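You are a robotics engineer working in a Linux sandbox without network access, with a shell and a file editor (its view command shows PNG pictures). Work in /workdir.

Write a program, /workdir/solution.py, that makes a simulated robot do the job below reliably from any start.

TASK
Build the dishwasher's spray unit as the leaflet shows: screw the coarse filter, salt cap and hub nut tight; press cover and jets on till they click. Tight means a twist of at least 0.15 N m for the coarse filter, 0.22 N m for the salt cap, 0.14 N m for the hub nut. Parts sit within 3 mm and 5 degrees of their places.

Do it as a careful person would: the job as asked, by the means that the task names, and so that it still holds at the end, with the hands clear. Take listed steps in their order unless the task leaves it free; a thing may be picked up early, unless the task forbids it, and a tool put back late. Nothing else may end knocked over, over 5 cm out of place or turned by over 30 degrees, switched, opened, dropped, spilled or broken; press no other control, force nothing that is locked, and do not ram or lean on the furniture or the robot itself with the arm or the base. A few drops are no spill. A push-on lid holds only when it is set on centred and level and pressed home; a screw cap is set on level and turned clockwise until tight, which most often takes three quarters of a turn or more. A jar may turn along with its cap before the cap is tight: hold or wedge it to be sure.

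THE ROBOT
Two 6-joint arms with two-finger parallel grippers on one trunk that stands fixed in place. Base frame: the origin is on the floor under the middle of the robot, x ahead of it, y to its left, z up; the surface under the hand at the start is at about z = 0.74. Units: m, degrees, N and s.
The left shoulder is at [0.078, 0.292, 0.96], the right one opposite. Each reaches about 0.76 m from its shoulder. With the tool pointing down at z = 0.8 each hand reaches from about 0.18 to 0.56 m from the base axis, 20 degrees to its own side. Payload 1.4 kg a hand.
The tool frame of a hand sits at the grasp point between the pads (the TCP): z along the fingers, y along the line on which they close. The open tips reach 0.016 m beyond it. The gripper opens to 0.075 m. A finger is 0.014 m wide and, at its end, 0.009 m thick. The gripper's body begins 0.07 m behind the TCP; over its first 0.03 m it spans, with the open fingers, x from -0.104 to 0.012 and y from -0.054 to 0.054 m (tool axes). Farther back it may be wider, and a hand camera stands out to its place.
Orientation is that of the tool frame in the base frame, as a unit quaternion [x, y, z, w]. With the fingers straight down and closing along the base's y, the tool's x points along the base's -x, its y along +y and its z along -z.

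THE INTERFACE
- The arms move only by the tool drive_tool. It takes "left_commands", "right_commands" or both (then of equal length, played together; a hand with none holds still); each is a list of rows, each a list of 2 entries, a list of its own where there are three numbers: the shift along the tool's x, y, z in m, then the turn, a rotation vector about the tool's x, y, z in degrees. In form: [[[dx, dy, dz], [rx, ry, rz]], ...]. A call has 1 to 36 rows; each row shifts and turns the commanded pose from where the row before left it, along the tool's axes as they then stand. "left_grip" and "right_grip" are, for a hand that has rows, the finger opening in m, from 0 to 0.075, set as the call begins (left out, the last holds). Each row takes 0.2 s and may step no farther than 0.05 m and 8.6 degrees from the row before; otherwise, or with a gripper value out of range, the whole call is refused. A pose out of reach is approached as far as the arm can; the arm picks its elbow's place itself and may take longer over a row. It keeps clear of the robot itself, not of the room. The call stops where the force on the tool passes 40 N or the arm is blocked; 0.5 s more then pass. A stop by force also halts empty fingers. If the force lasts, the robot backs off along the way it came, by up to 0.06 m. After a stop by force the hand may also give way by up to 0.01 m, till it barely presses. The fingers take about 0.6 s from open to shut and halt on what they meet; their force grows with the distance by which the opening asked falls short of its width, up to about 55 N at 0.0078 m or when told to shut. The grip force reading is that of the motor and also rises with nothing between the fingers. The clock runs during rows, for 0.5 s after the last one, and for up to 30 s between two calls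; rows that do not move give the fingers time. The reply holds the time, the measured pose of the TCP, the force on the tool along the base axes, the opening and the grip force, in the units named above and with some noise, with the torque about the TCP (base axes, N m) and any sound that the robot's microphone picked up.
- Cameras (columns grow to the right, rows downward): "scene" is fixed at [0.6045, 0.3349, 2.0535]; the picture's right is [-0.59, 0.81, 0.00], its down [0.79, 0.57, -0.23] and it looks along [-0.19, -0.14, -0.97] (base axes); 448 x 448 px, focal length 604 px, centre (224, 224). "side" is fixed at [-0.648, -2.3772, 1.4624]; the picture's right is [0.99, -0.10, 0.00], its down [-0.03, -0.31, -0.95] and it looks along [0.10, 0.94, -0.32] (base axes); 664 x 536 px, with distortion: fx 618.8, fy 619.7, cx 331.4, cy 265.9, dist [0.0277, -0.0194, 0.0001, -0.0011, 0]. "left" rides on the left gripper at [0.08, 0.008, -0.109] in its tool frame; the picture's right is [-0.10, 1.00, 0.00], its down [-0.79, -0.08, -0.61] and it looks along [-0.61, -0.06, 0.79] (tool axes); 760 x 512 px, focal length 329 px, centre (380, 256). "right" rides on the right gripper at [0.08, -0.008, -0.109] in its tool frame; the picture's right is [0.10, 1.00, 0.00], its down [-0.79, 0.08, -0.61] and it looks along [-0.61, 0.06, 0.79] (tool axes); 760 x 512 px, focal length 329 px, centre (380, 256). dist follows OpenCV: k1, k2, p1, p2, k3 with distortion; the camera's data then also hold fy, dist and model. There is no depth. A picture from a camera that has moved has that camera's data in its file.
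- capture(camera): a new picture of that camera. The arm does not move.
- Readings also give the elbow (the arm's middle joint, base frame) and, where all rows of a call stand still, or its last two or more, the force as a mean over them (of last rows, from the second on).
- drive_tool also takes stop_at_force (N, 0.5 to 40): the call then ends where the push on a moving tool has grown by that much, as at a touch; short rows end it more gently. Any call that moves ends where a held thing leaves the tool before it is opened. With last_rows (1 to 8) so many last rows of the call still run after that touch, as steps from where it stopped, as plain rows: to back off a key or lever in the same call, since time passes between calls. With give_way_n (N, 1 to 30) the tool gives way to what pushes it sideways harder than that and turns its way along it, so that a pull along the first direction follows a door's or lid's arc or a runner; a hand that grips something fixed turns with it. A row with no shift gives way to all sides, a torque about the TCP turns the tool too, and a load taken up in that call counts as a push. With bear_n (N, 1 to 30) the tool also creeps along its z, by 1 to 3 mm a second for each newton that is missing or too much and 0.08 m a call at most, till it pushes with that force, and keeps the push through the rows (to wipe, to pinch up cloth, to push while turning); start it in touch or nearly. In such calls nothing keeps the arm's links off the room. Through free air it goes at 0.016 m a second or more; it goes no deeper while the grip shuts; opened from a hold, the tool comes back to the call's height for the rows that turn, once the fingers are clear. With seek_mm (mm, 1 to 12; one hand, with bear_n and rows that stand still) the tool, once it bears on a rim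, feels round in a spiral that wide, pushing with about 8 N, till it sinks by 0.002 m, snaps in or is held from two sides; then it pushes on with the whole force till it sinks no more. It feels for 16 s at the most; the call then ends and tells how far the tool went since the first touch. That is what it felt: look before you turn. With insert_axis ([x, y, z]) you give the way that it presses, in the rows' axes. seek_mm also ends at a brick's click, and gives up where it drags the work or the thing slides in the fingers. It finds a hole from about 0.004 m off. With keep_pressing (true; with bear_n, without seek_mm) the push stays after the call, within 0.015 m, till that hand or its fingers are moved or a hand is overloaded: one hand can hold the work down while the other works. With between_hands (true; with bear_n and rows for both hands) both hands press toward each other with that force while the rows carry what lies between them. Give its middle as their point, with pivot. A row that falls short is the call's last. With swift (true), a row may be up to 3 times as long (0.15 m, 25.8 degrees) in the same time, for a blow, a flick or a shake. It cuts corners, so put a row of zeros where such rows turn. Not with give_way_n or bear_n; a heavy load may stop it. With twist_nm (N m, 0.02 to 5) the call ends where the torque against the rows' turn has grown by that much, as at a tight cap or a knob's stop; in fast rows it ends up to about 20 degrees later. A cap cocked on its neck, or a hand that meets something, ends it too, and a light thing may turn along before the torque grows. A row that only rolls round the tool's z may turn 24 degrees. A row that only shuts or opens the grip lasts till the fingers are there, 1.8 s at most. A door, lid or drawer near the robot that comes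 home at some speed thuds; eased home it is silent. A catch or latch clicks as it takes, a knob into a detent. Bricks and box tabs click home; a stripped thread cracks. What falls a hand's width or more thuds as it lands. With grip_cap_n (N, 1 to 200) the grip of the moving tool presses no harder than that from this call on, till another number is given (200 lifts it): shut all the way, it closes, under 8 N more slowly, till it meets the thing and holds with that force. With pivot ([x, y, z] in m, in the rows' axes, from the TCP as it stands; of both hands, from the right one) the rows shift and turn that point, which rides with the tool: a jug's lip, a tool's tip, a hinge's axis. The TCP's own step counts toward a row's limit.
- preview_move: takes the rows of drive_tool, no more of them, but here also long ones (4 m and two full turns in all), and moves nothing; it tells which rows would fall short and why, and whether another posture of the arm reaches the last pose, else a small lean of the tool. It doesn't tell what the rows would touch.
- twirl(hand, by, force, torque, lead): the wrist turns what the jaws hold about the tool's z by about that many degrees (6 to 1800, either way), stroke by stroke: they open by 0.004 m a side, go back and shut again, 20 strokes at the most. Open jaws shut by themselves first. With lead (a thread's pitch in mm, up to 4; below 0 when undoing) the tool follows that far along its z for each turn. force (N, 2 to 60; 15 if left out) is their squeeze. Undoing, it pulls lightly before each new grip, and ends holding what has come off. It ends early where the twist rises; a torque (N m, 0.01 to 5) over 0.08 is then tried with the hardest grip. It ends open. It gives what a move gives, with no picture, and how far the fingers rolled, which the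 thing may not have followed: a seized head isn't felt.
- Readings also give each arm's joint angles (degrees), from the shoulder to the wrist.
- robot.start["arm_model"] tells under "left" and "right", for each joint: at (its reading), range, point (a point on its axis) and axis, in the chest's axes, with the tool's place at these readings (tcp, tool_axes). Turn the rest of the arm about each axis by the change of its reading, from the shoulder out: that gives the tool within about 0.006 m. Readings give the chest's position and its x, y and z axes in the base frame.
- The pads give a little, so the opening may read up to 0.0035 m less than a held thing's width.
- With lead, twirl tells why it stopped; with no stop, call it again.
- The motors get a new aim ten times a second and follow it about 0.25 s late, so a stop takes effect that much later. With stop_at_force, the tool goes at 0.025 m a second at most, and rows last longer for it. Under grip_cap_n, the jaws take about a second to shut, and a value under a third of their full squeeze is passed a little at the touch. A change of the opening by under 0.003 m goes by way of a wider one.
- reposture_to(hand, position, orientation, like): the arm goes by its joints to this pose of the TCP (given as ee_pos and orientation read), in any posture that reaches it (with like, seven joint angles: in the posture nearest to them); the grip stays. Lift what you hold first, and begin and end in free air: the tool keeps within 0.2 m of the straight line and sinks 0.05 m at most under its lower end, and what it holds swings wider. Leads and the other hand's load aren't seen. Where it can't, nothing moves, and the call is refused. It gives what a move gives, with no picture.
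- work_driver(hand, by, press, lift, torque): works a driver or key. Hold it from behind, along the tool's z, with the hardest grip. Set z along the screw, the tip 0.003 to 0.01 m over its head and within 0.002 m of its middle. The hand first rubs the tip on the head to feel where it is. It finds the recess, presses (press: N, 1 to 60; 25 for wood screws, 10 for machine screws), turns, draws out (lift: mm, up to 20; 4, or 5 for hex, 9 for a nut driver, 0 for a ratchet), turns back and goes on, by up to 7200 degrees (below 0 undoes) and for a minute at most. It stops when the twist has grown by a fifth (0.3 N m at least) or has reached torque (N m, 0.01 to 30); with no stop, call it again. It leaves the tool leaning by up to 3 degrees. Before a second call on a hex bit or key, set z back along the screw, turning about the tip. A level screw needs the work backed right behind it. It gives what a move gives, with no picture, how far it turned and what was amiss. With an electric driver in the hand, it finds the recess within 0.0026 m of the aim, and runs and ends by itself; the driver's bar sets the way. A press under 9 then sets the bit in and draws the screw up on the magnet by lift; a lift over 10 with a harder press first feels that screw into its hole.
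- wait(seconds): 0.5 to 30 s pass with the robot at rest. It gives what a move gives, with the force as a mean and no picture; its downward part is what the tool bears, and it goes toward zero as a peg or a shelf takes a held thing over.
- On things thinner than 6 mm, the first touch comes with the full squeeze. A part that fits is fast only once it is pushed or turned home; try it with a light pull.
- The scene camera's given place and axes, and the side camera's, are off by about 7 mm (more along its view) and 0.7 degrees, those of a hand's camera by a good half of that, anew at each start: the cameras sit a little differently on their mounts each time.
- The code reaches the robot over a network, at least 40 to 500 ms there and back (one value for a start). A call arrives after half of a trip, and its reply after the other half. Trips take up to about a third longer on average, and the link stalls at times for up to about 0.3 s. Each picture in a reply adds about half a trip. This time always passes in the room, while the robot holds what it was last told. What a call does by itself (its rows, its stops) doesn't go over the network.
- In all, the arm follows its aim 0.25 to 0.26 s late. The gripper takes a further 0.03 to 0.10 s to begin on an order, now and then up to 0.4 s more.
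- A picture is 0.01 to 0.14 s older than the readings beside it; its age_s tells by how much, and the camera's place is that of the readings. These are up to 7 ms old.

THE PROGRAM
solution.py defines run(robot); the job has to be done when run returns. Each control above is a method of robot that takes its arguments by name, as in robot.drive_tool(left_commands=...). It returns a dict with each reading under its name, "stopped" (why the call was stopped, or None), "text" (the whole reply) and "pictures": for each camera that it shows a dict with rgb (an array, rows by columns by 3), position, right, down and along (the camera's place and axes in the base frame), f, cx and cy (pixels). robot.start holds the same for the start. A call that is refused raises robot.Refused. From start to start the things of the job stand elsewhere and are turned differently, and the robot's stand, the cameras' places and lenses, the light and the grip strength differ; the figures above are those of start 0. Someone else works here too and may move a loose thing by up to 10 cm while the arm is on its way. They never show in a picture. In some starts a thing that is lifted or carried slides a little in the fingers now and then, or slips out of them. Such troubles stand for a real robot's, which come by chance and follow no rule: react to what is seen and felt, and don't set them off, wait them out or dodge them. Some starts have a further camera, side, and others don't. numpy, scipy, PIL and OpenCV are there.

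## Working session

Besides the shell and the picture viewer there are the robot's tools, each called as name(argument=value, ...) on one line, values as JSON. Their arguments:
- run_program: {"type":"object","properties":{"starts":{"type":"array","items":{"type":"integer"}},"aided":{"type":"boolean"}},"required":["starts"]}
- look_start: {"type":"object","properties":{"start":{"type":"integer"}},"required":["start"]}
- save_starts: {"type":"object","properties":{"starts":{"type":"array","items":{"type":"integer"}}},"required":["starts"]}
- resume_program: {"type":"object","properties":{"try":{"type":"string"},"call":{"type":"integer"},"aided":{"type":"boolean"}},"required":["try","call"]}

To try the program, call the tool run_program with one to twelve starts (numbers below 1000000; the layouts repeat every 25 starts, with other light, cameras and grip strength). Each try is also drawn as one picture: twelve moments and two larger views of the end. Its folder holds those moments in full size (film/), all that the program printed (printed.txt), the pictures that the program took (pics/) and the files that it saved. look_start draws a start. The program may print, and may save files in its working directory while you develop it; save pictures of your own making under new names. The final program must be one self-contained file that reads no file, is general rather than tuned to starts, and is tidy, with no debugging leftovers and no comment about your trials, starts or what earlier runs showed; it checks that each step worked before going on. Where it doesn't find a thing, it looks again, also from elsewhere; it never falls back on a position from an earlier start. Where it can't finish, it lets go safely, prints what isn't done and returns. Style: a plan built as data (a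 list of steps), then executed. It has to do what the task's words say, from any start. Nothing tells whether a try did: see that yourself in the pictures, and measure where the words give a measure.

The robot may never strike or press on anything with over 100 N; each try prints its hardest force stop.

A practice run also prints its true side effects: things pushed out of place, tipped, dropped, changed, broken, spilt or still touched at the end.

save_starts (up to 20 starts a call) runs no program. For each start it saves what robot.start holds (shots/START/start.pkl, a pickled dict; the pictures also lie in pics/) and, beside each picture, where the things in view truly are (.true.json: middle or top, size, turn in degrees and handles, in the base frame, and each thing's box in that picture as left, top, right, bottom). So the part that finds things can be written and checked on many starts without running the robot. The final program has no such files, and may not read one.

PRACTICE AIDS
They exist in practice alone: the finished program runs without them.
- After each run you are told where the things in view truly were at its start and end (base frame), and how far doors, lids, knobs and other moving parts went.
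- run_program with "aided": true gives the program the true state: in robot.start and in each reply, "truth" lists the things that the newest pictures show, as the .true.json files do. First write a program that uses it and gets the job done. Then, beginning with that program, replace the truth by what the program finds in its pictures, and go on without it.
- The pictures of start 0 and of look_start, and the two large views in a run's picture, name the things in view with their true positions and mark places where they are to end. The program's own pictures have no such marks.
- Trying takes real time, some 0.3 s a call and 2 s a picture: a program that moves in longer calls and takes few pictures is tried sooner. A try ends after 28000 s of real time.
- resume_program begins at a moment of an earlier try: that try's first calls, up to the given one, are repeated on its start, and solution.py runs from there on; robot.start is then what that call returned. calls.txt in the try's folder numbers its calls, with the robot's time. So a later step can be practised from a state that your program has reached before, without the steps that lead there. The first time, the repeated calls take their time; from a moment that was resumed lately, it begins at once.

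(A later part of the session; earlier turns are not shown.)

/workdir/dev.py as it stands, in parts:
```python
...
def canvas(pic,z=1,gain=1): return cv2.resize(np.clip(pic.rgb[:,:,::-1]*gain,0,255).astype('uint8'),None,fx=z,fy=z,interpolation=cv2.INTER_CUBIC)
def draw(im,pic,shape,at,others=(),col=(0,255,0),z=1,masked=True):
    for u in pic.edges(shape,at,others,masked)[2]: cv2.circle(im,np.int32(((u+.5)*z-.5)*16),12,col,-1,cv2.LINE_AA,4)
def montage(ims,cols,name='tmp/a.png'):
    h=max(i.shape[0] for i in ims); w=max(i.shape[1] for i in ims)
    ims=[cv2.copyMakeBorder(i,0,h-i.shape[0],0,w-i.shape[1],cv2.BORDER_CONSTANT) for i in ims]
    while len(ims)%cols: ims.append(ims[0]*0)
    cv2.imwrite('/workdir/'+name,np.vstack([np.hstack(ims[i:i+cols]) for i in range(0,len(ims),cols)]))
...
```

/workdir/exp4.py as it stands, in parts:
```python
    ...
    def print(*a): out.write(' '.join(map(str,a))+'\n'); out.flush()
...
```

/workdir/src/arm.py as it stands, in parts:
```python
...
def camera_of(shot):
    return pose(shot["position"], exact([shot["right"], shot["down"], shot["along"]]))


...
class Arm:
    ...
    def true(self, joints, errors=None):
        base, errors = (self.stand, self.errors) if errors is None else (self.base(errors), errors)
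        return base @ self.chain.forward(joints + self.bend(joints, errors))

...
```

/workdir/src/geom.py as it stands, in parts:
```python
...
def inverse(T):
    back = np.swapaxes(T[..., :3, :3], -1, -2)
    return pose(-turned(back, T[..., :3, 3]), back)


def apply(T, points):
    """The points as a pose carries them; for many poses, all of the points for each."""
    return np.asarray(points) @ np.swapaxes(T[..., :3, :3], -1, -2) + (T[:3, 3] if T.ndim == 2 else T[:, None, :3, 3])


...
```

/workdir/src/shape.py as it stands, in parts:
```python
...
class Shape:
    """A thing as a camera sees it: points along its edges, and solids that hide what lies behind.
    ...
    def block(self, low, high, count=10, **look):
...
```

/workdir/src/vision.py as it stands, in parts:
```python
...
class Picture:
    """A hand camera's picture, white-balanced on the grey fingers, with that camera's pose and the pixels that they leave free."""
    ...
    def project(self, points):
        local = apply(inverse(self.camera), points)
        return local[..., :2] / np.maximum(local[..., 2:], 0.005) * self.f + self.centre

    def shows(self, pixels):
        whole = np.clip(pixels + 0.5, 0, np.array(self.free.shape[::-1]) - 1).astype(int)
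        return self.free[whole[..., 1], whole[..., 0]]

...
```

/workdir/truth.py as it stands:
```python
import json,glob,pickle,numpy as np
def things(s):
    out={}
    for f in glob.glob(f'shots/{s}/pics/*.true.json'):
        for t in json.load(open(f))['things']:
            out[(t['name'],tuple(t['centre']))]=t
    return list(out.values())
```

View /workdir/tmp/a.png

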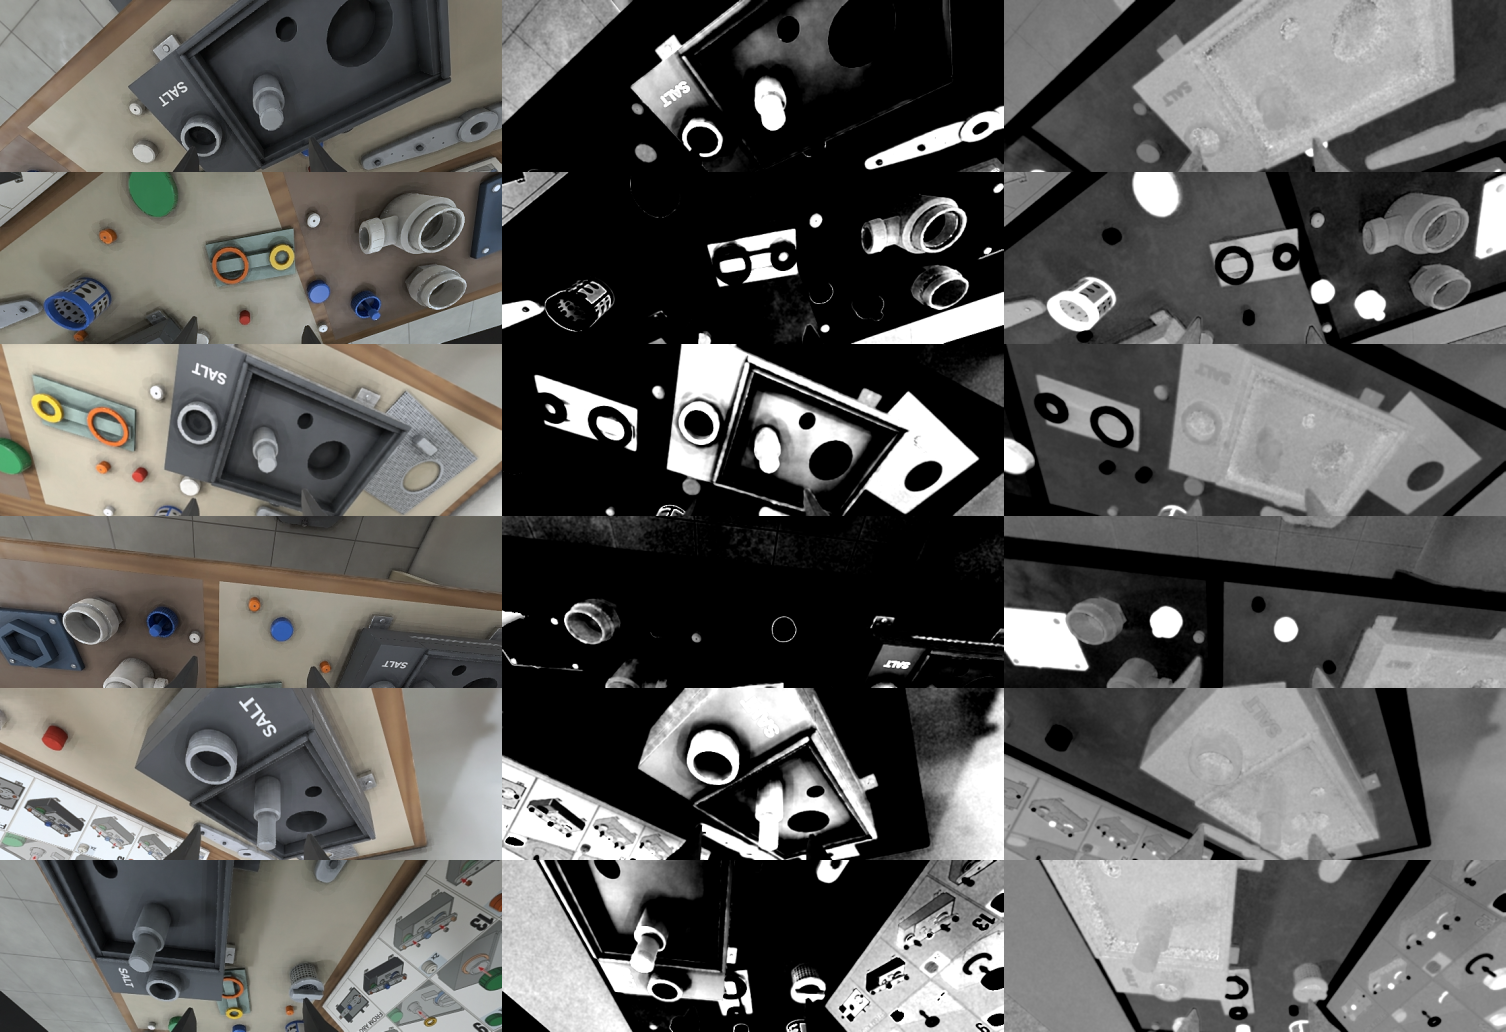

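```bash
cd /workdir && cat > an8.py <<'E'
from dev import *
D=pickle.load(open('tmp/views.pkl','rb')); ims=[]; c=[]
S=Shape(); S.block((-.062,-.032,0),(.062,.032,.004),count=24,cue=STEEL); S.block((-.062,-.009,.004),(.062,.009,.014),count=24)
for d in D:
    T=[T for n,T in d['parts'] if n=='washer rest'][0]
    if d is D[0] or d is D[3]: print([(n,np.round((inverse(T)@U)[:3,3]*1000,1)) for n,U in d['parts'] if n in('salt seal','bearing washer')])
    for h,shot,C,M,tag in d['views']:
        p=Picture(shot,C,M,.075); px=p.project(apply(T,[(x,y,0) for x in(-.07,.07) for y in(-.04,.04)]))
        if p.shows(px).all(): c.append((np.linalg.norm(C[:3,3]-T[:3,3]),p,T,px))
c.sort(key=lambda x:x[0])
for _,p,T,px in c[:6]:
    z=3; im=canvas(p,z); draw(im,p,S,T,z=z,col=(255,0,255)); m=np.int32(px.mean(0)*z); ims.append(im[max(0,m[1]-220):m[1]+220,max(0,m[0]-250):m[0]+250])
montage(ims,3)
E
python3 an8.py
```

```text
[('salt seal', array([-32. ,   0.1,  14. ])), ('bearing washer', array([42.4,  0.5, 14. ])), ('bearing washer', array([41.4,  0.2, 14. ]))]Traceback (most recent call last):
  File "/workdir/an8.py", line 5, in <module>
    T=[T for n,T in d['parts'] if n=='washer rest'][0]
      ~~~~~~~~~~~~~~~~~~~~~~~~~~~~~~~~~~~~~~~~~~~~~^^^
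IndexError: list index out of range
```

View /workdir/tmp/a.png

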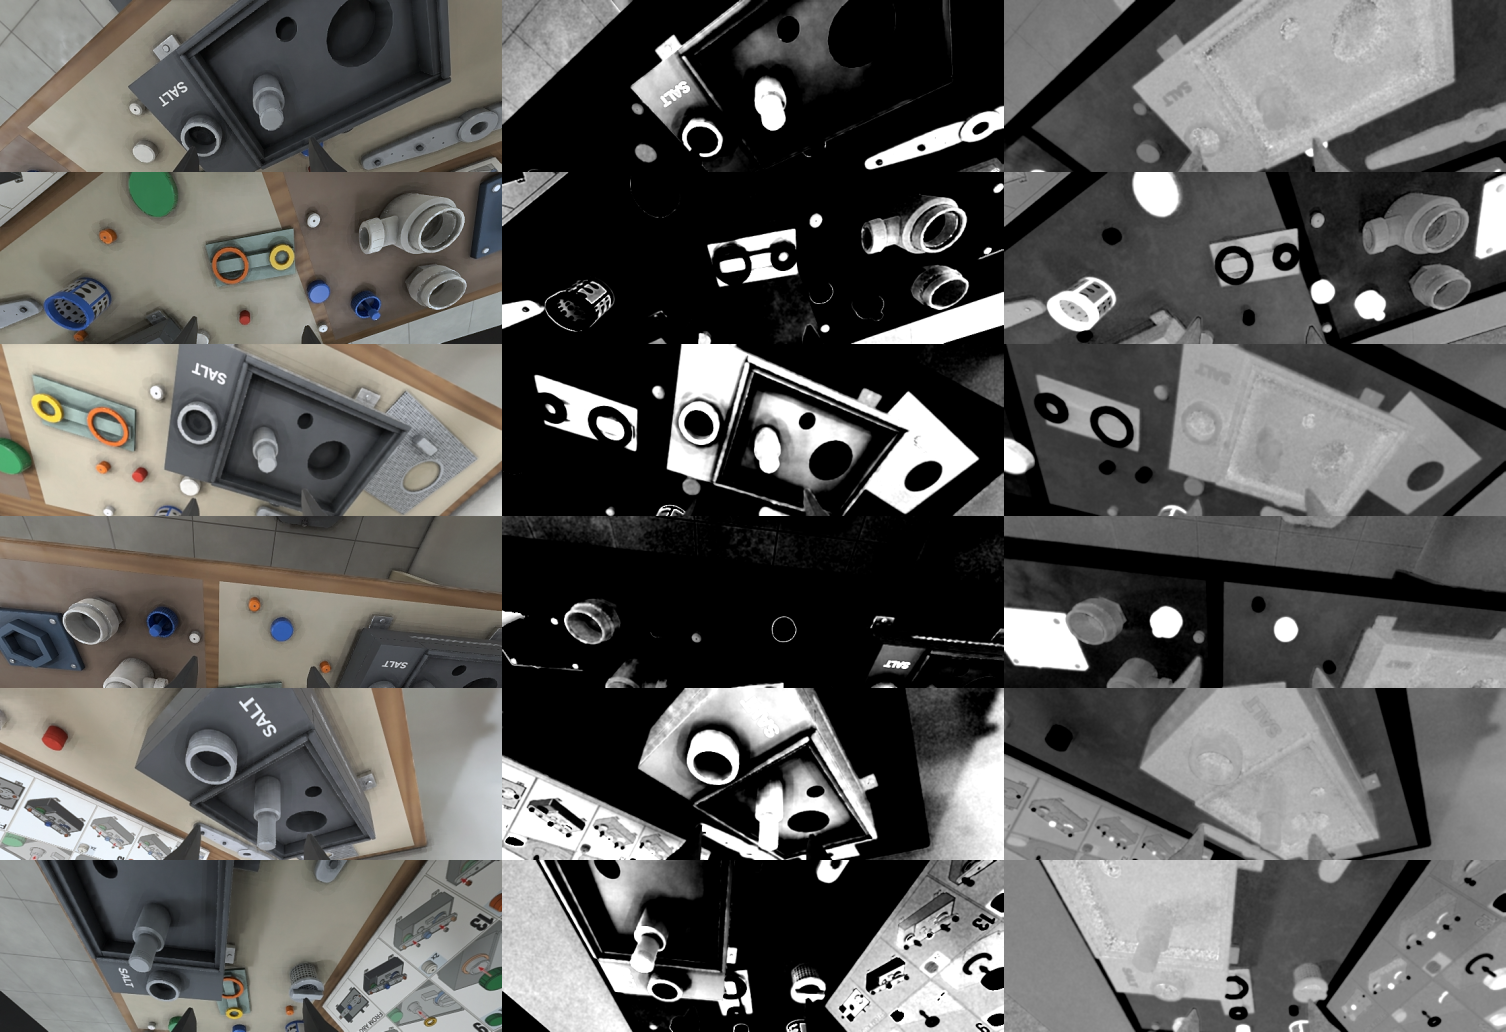

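```bash
cd /workdir && sed -i "s/    T=\[T for n,T in d\['parts'\] if n=='washer rest'\]\[0\]/    T=[T for n,T in d['parts'] if n=='washer rest']\n    if not T: continue\n    T=T[0]/" an8.py && python3 an8.py
```

```text
[('salt seal', array([-32. ,   0.1,  14. ])), ('bearing washer', array([42.4,  0.5, 14. ])), ('bearing washer', array([41.4,  0.2, 14. ]))]
[('salt seal', array([-31.8,   0.7,  14. ])), ('bearing washer', array([42.4,  0.8, 14. ]))]
```

View /workdir/tmp/a.png

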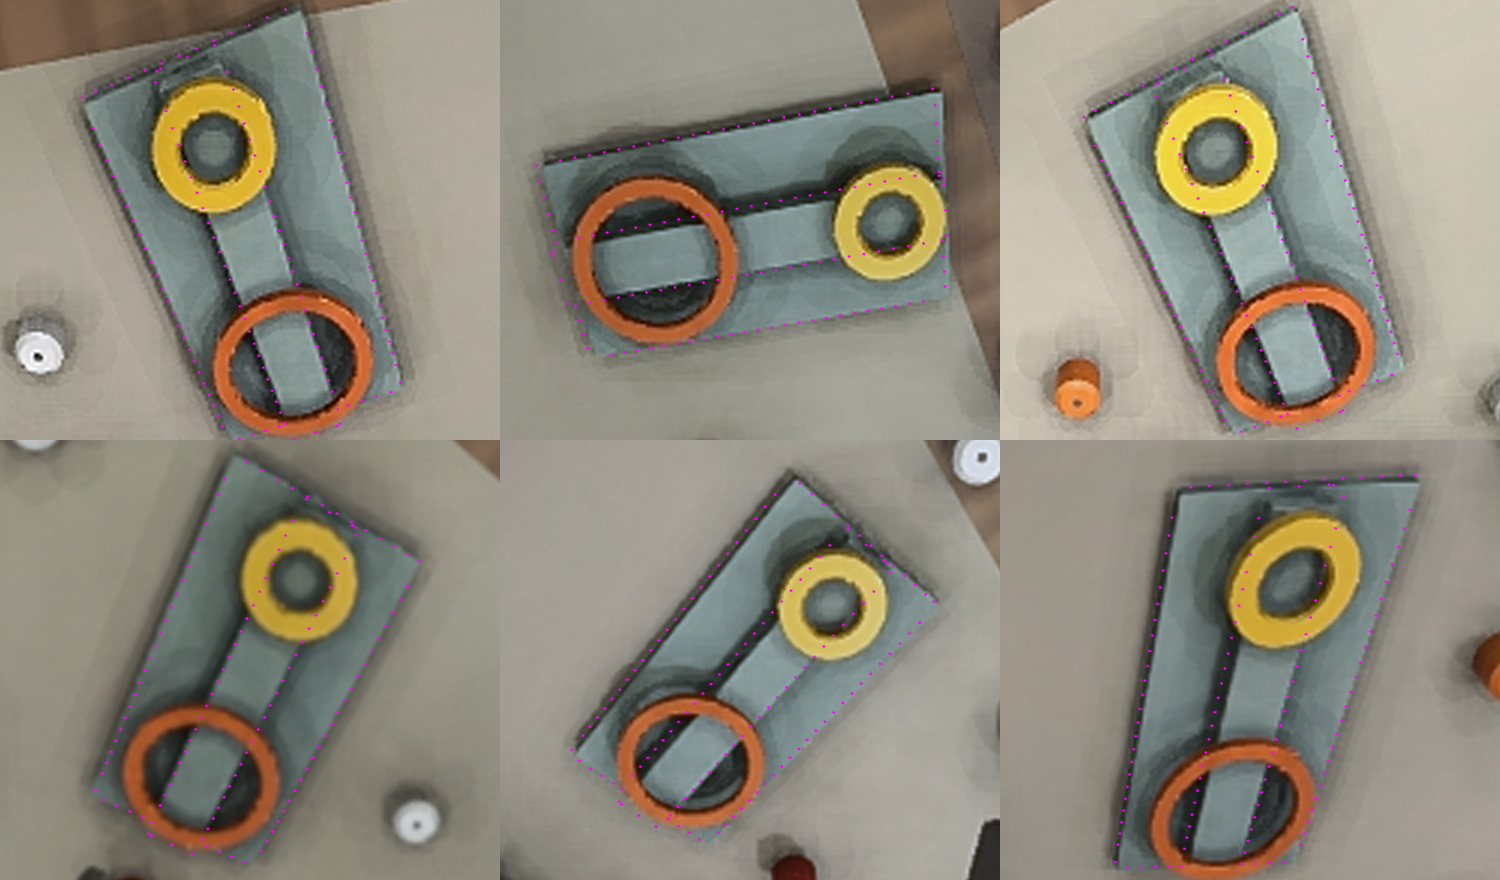

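```bash
cd /workdir && cat > an9.py <<'E'
from dev import *
st=pickle.load(open('shots/0/start.pkl','rb')); ims=[]
for n,z,box in(('side',3,(330,130,620,380)),('scene',2,(0,0,448,375))):
    s=st['pictures'][n]; C=camera_of(s); im=cv2.resize(s['rgb'][:,:,::-1],None,fx=z,fy=z,interpolation=cv2.INTER_CUBIC)
    def pr(P): l=apply(inverse(C),P); return np.int32((l[:,:2]/l[:,2:]*s['f']+(s['cx'],s['cy']))*z)
    for x,c in((.06,(0,255,0)),(.11,(0,0,255)),(.16,(255,0,0))):
        for zz in(.9,):
            cv2.polylines(im,[pr(np.array([(x,-.4,zz),(x,.4,zz)]))],False,c,1)
        cv2.polylines(im,[pr(np.array([(x,-.4,.74),(x,-.4,1.0)]))],False,c,1)
    ims.append(im[box[1]*z:box[3]*z,box[0]*z:box[2]*z])
montage(ims,2); print(st['arm_model']['left'])
E
python3 an9.py
```

```text
{'at': [23.67, 3.57, 0.0, 92.79, 83.48, 89.71, 23.72], 'range': [[-148.0, 173.0], [-88.0, 118.0], [0.0, 0.0], [2.0, 175.0], [-88.0, 88.0], [2.0, 178.0], [-118.0, 118.0]], 'point': [[0.06, 0.3, -0.0409], [0.0783, 0.2919, 0.0], [0.0783, 0.2919, 0.0], [0.0934, 0.2853, 0.2635], [0.3225, 0.1849, 0.296], [0.3588, 0.169, 0.2221], [0.3227, 0.1847, 0.1867]], 'axis': [[0.0, 0.0, -1.0], [0.4015, 0.9159, 0.0], [0.0, 0.0, 0.0], [0.4015, 0.9159, 0.0], [0.4015, 0.9159, 0.0], [0.9159, -0.4015, 0.0028], [-0.0005, 0.0058, 1.0]], 'slides': [False, False, False, False, False, False, False], 'tcp': [0.2787, 0.1839, 0.0557], 'tool_axes': [[-1.0, -0.0008, -0.0005], [-0.0008, 1.0, -0.0058], [0.0005, -0.0058, -1.0]]}
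```

View /workdir/tmp/a.png

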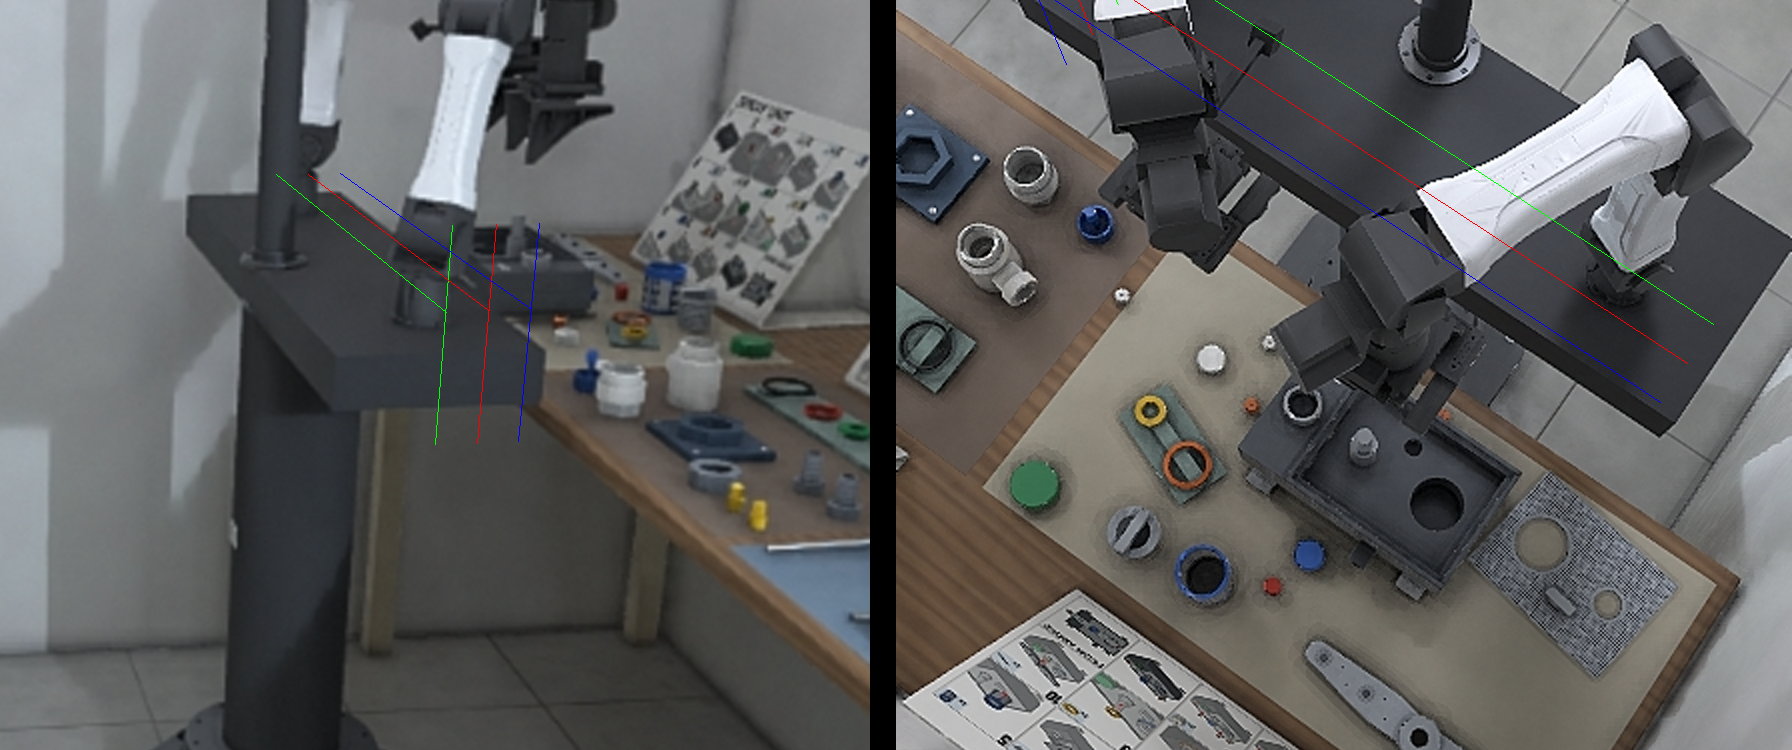

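```bash
cd /workdir && cat > an9.py <<'E'
from dev import *
st=pickle.load(open('shots/0/start.pkl','rb'))
def pr(n,P): s=st['pictures'][n]; l=apply(inverse(camera_of(s)),np.array(P)); return l[:2]/l[2]*s['f']+(s['cx'],s['cy'])
def res(v):
    x,w,top,bot,back=v
    return np.r_[pr('scene',(x,w,top))-((1672-896)/2,428/2),pr('side',(x,-w,top))-(511,246),pr('side',(x,-w,bot))-(511,264.3),pr('side',(back,-w,top))-(330+334/3,130+357/3)]
r=least_squares(res,[.16,.42,.87,.79,-.08]); print(r.x.round(3).tolist(),r.fun)
for s in range(0,40): st=pickle.load(open(f'shots/{s}/start.pkl','rb')); print(s,np.round(st['chest position'],3).tolist(),end=' ') if s in(0,1,2,22,23) or abs(st['chest position'][2]-.96)>.002 else 0
E
python3 an9.py; python3 -c "
import json;d=json.load(open('/workdir/shots/0/pics/000_scene.true.json'));print(d.keys());[print(t) for t in d['things'][:3]]"
```

```text
[0.165, 0.428, 0.862, 0.798, -0.076] [-0.26  1.8  -0.5  -0.   -2.22 -0.21 -0.03 -0.93]
0 [-0.0, -0.0, 0.96] 1 [0.0, 0.0, 0.96] 2 [0.0, 0.0, 0.96] 22 [-0.0, -0.0, 0.96] 23 [0.0, -0.0, 0.96] dict_keys(['time_s', 'things'])
{'name': 'drain valve', 'centre': [0.528, 0.185, 0.751], 'size': [0.018, 0.018, 0.022], 'yaw': -108.0, 'tilt': 0, 'foot_top_z': [0.74, 0.762], 'box': [184, 289, 193, 298]}
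{'name': 'mesh plate', 'centre': [0.327, 0.44, 0.749], 'size': [0.186, 0.136, 0.019], 'yaw': 82.0, 'tilt': 0, 'foot_top_z': [0.74, 0.759], 'box': [286, 236, 391, 339]}
{'name': 'fine filter', 'centre': [0.561, 0.122, 0.773], 'size': [0.056, 0.056, 0.066], 'yaw': -91.0, 'tilt': 0, 'foot_top_z': [0.74, 0.806], 'box': [139, 272, 169, 302]}
```

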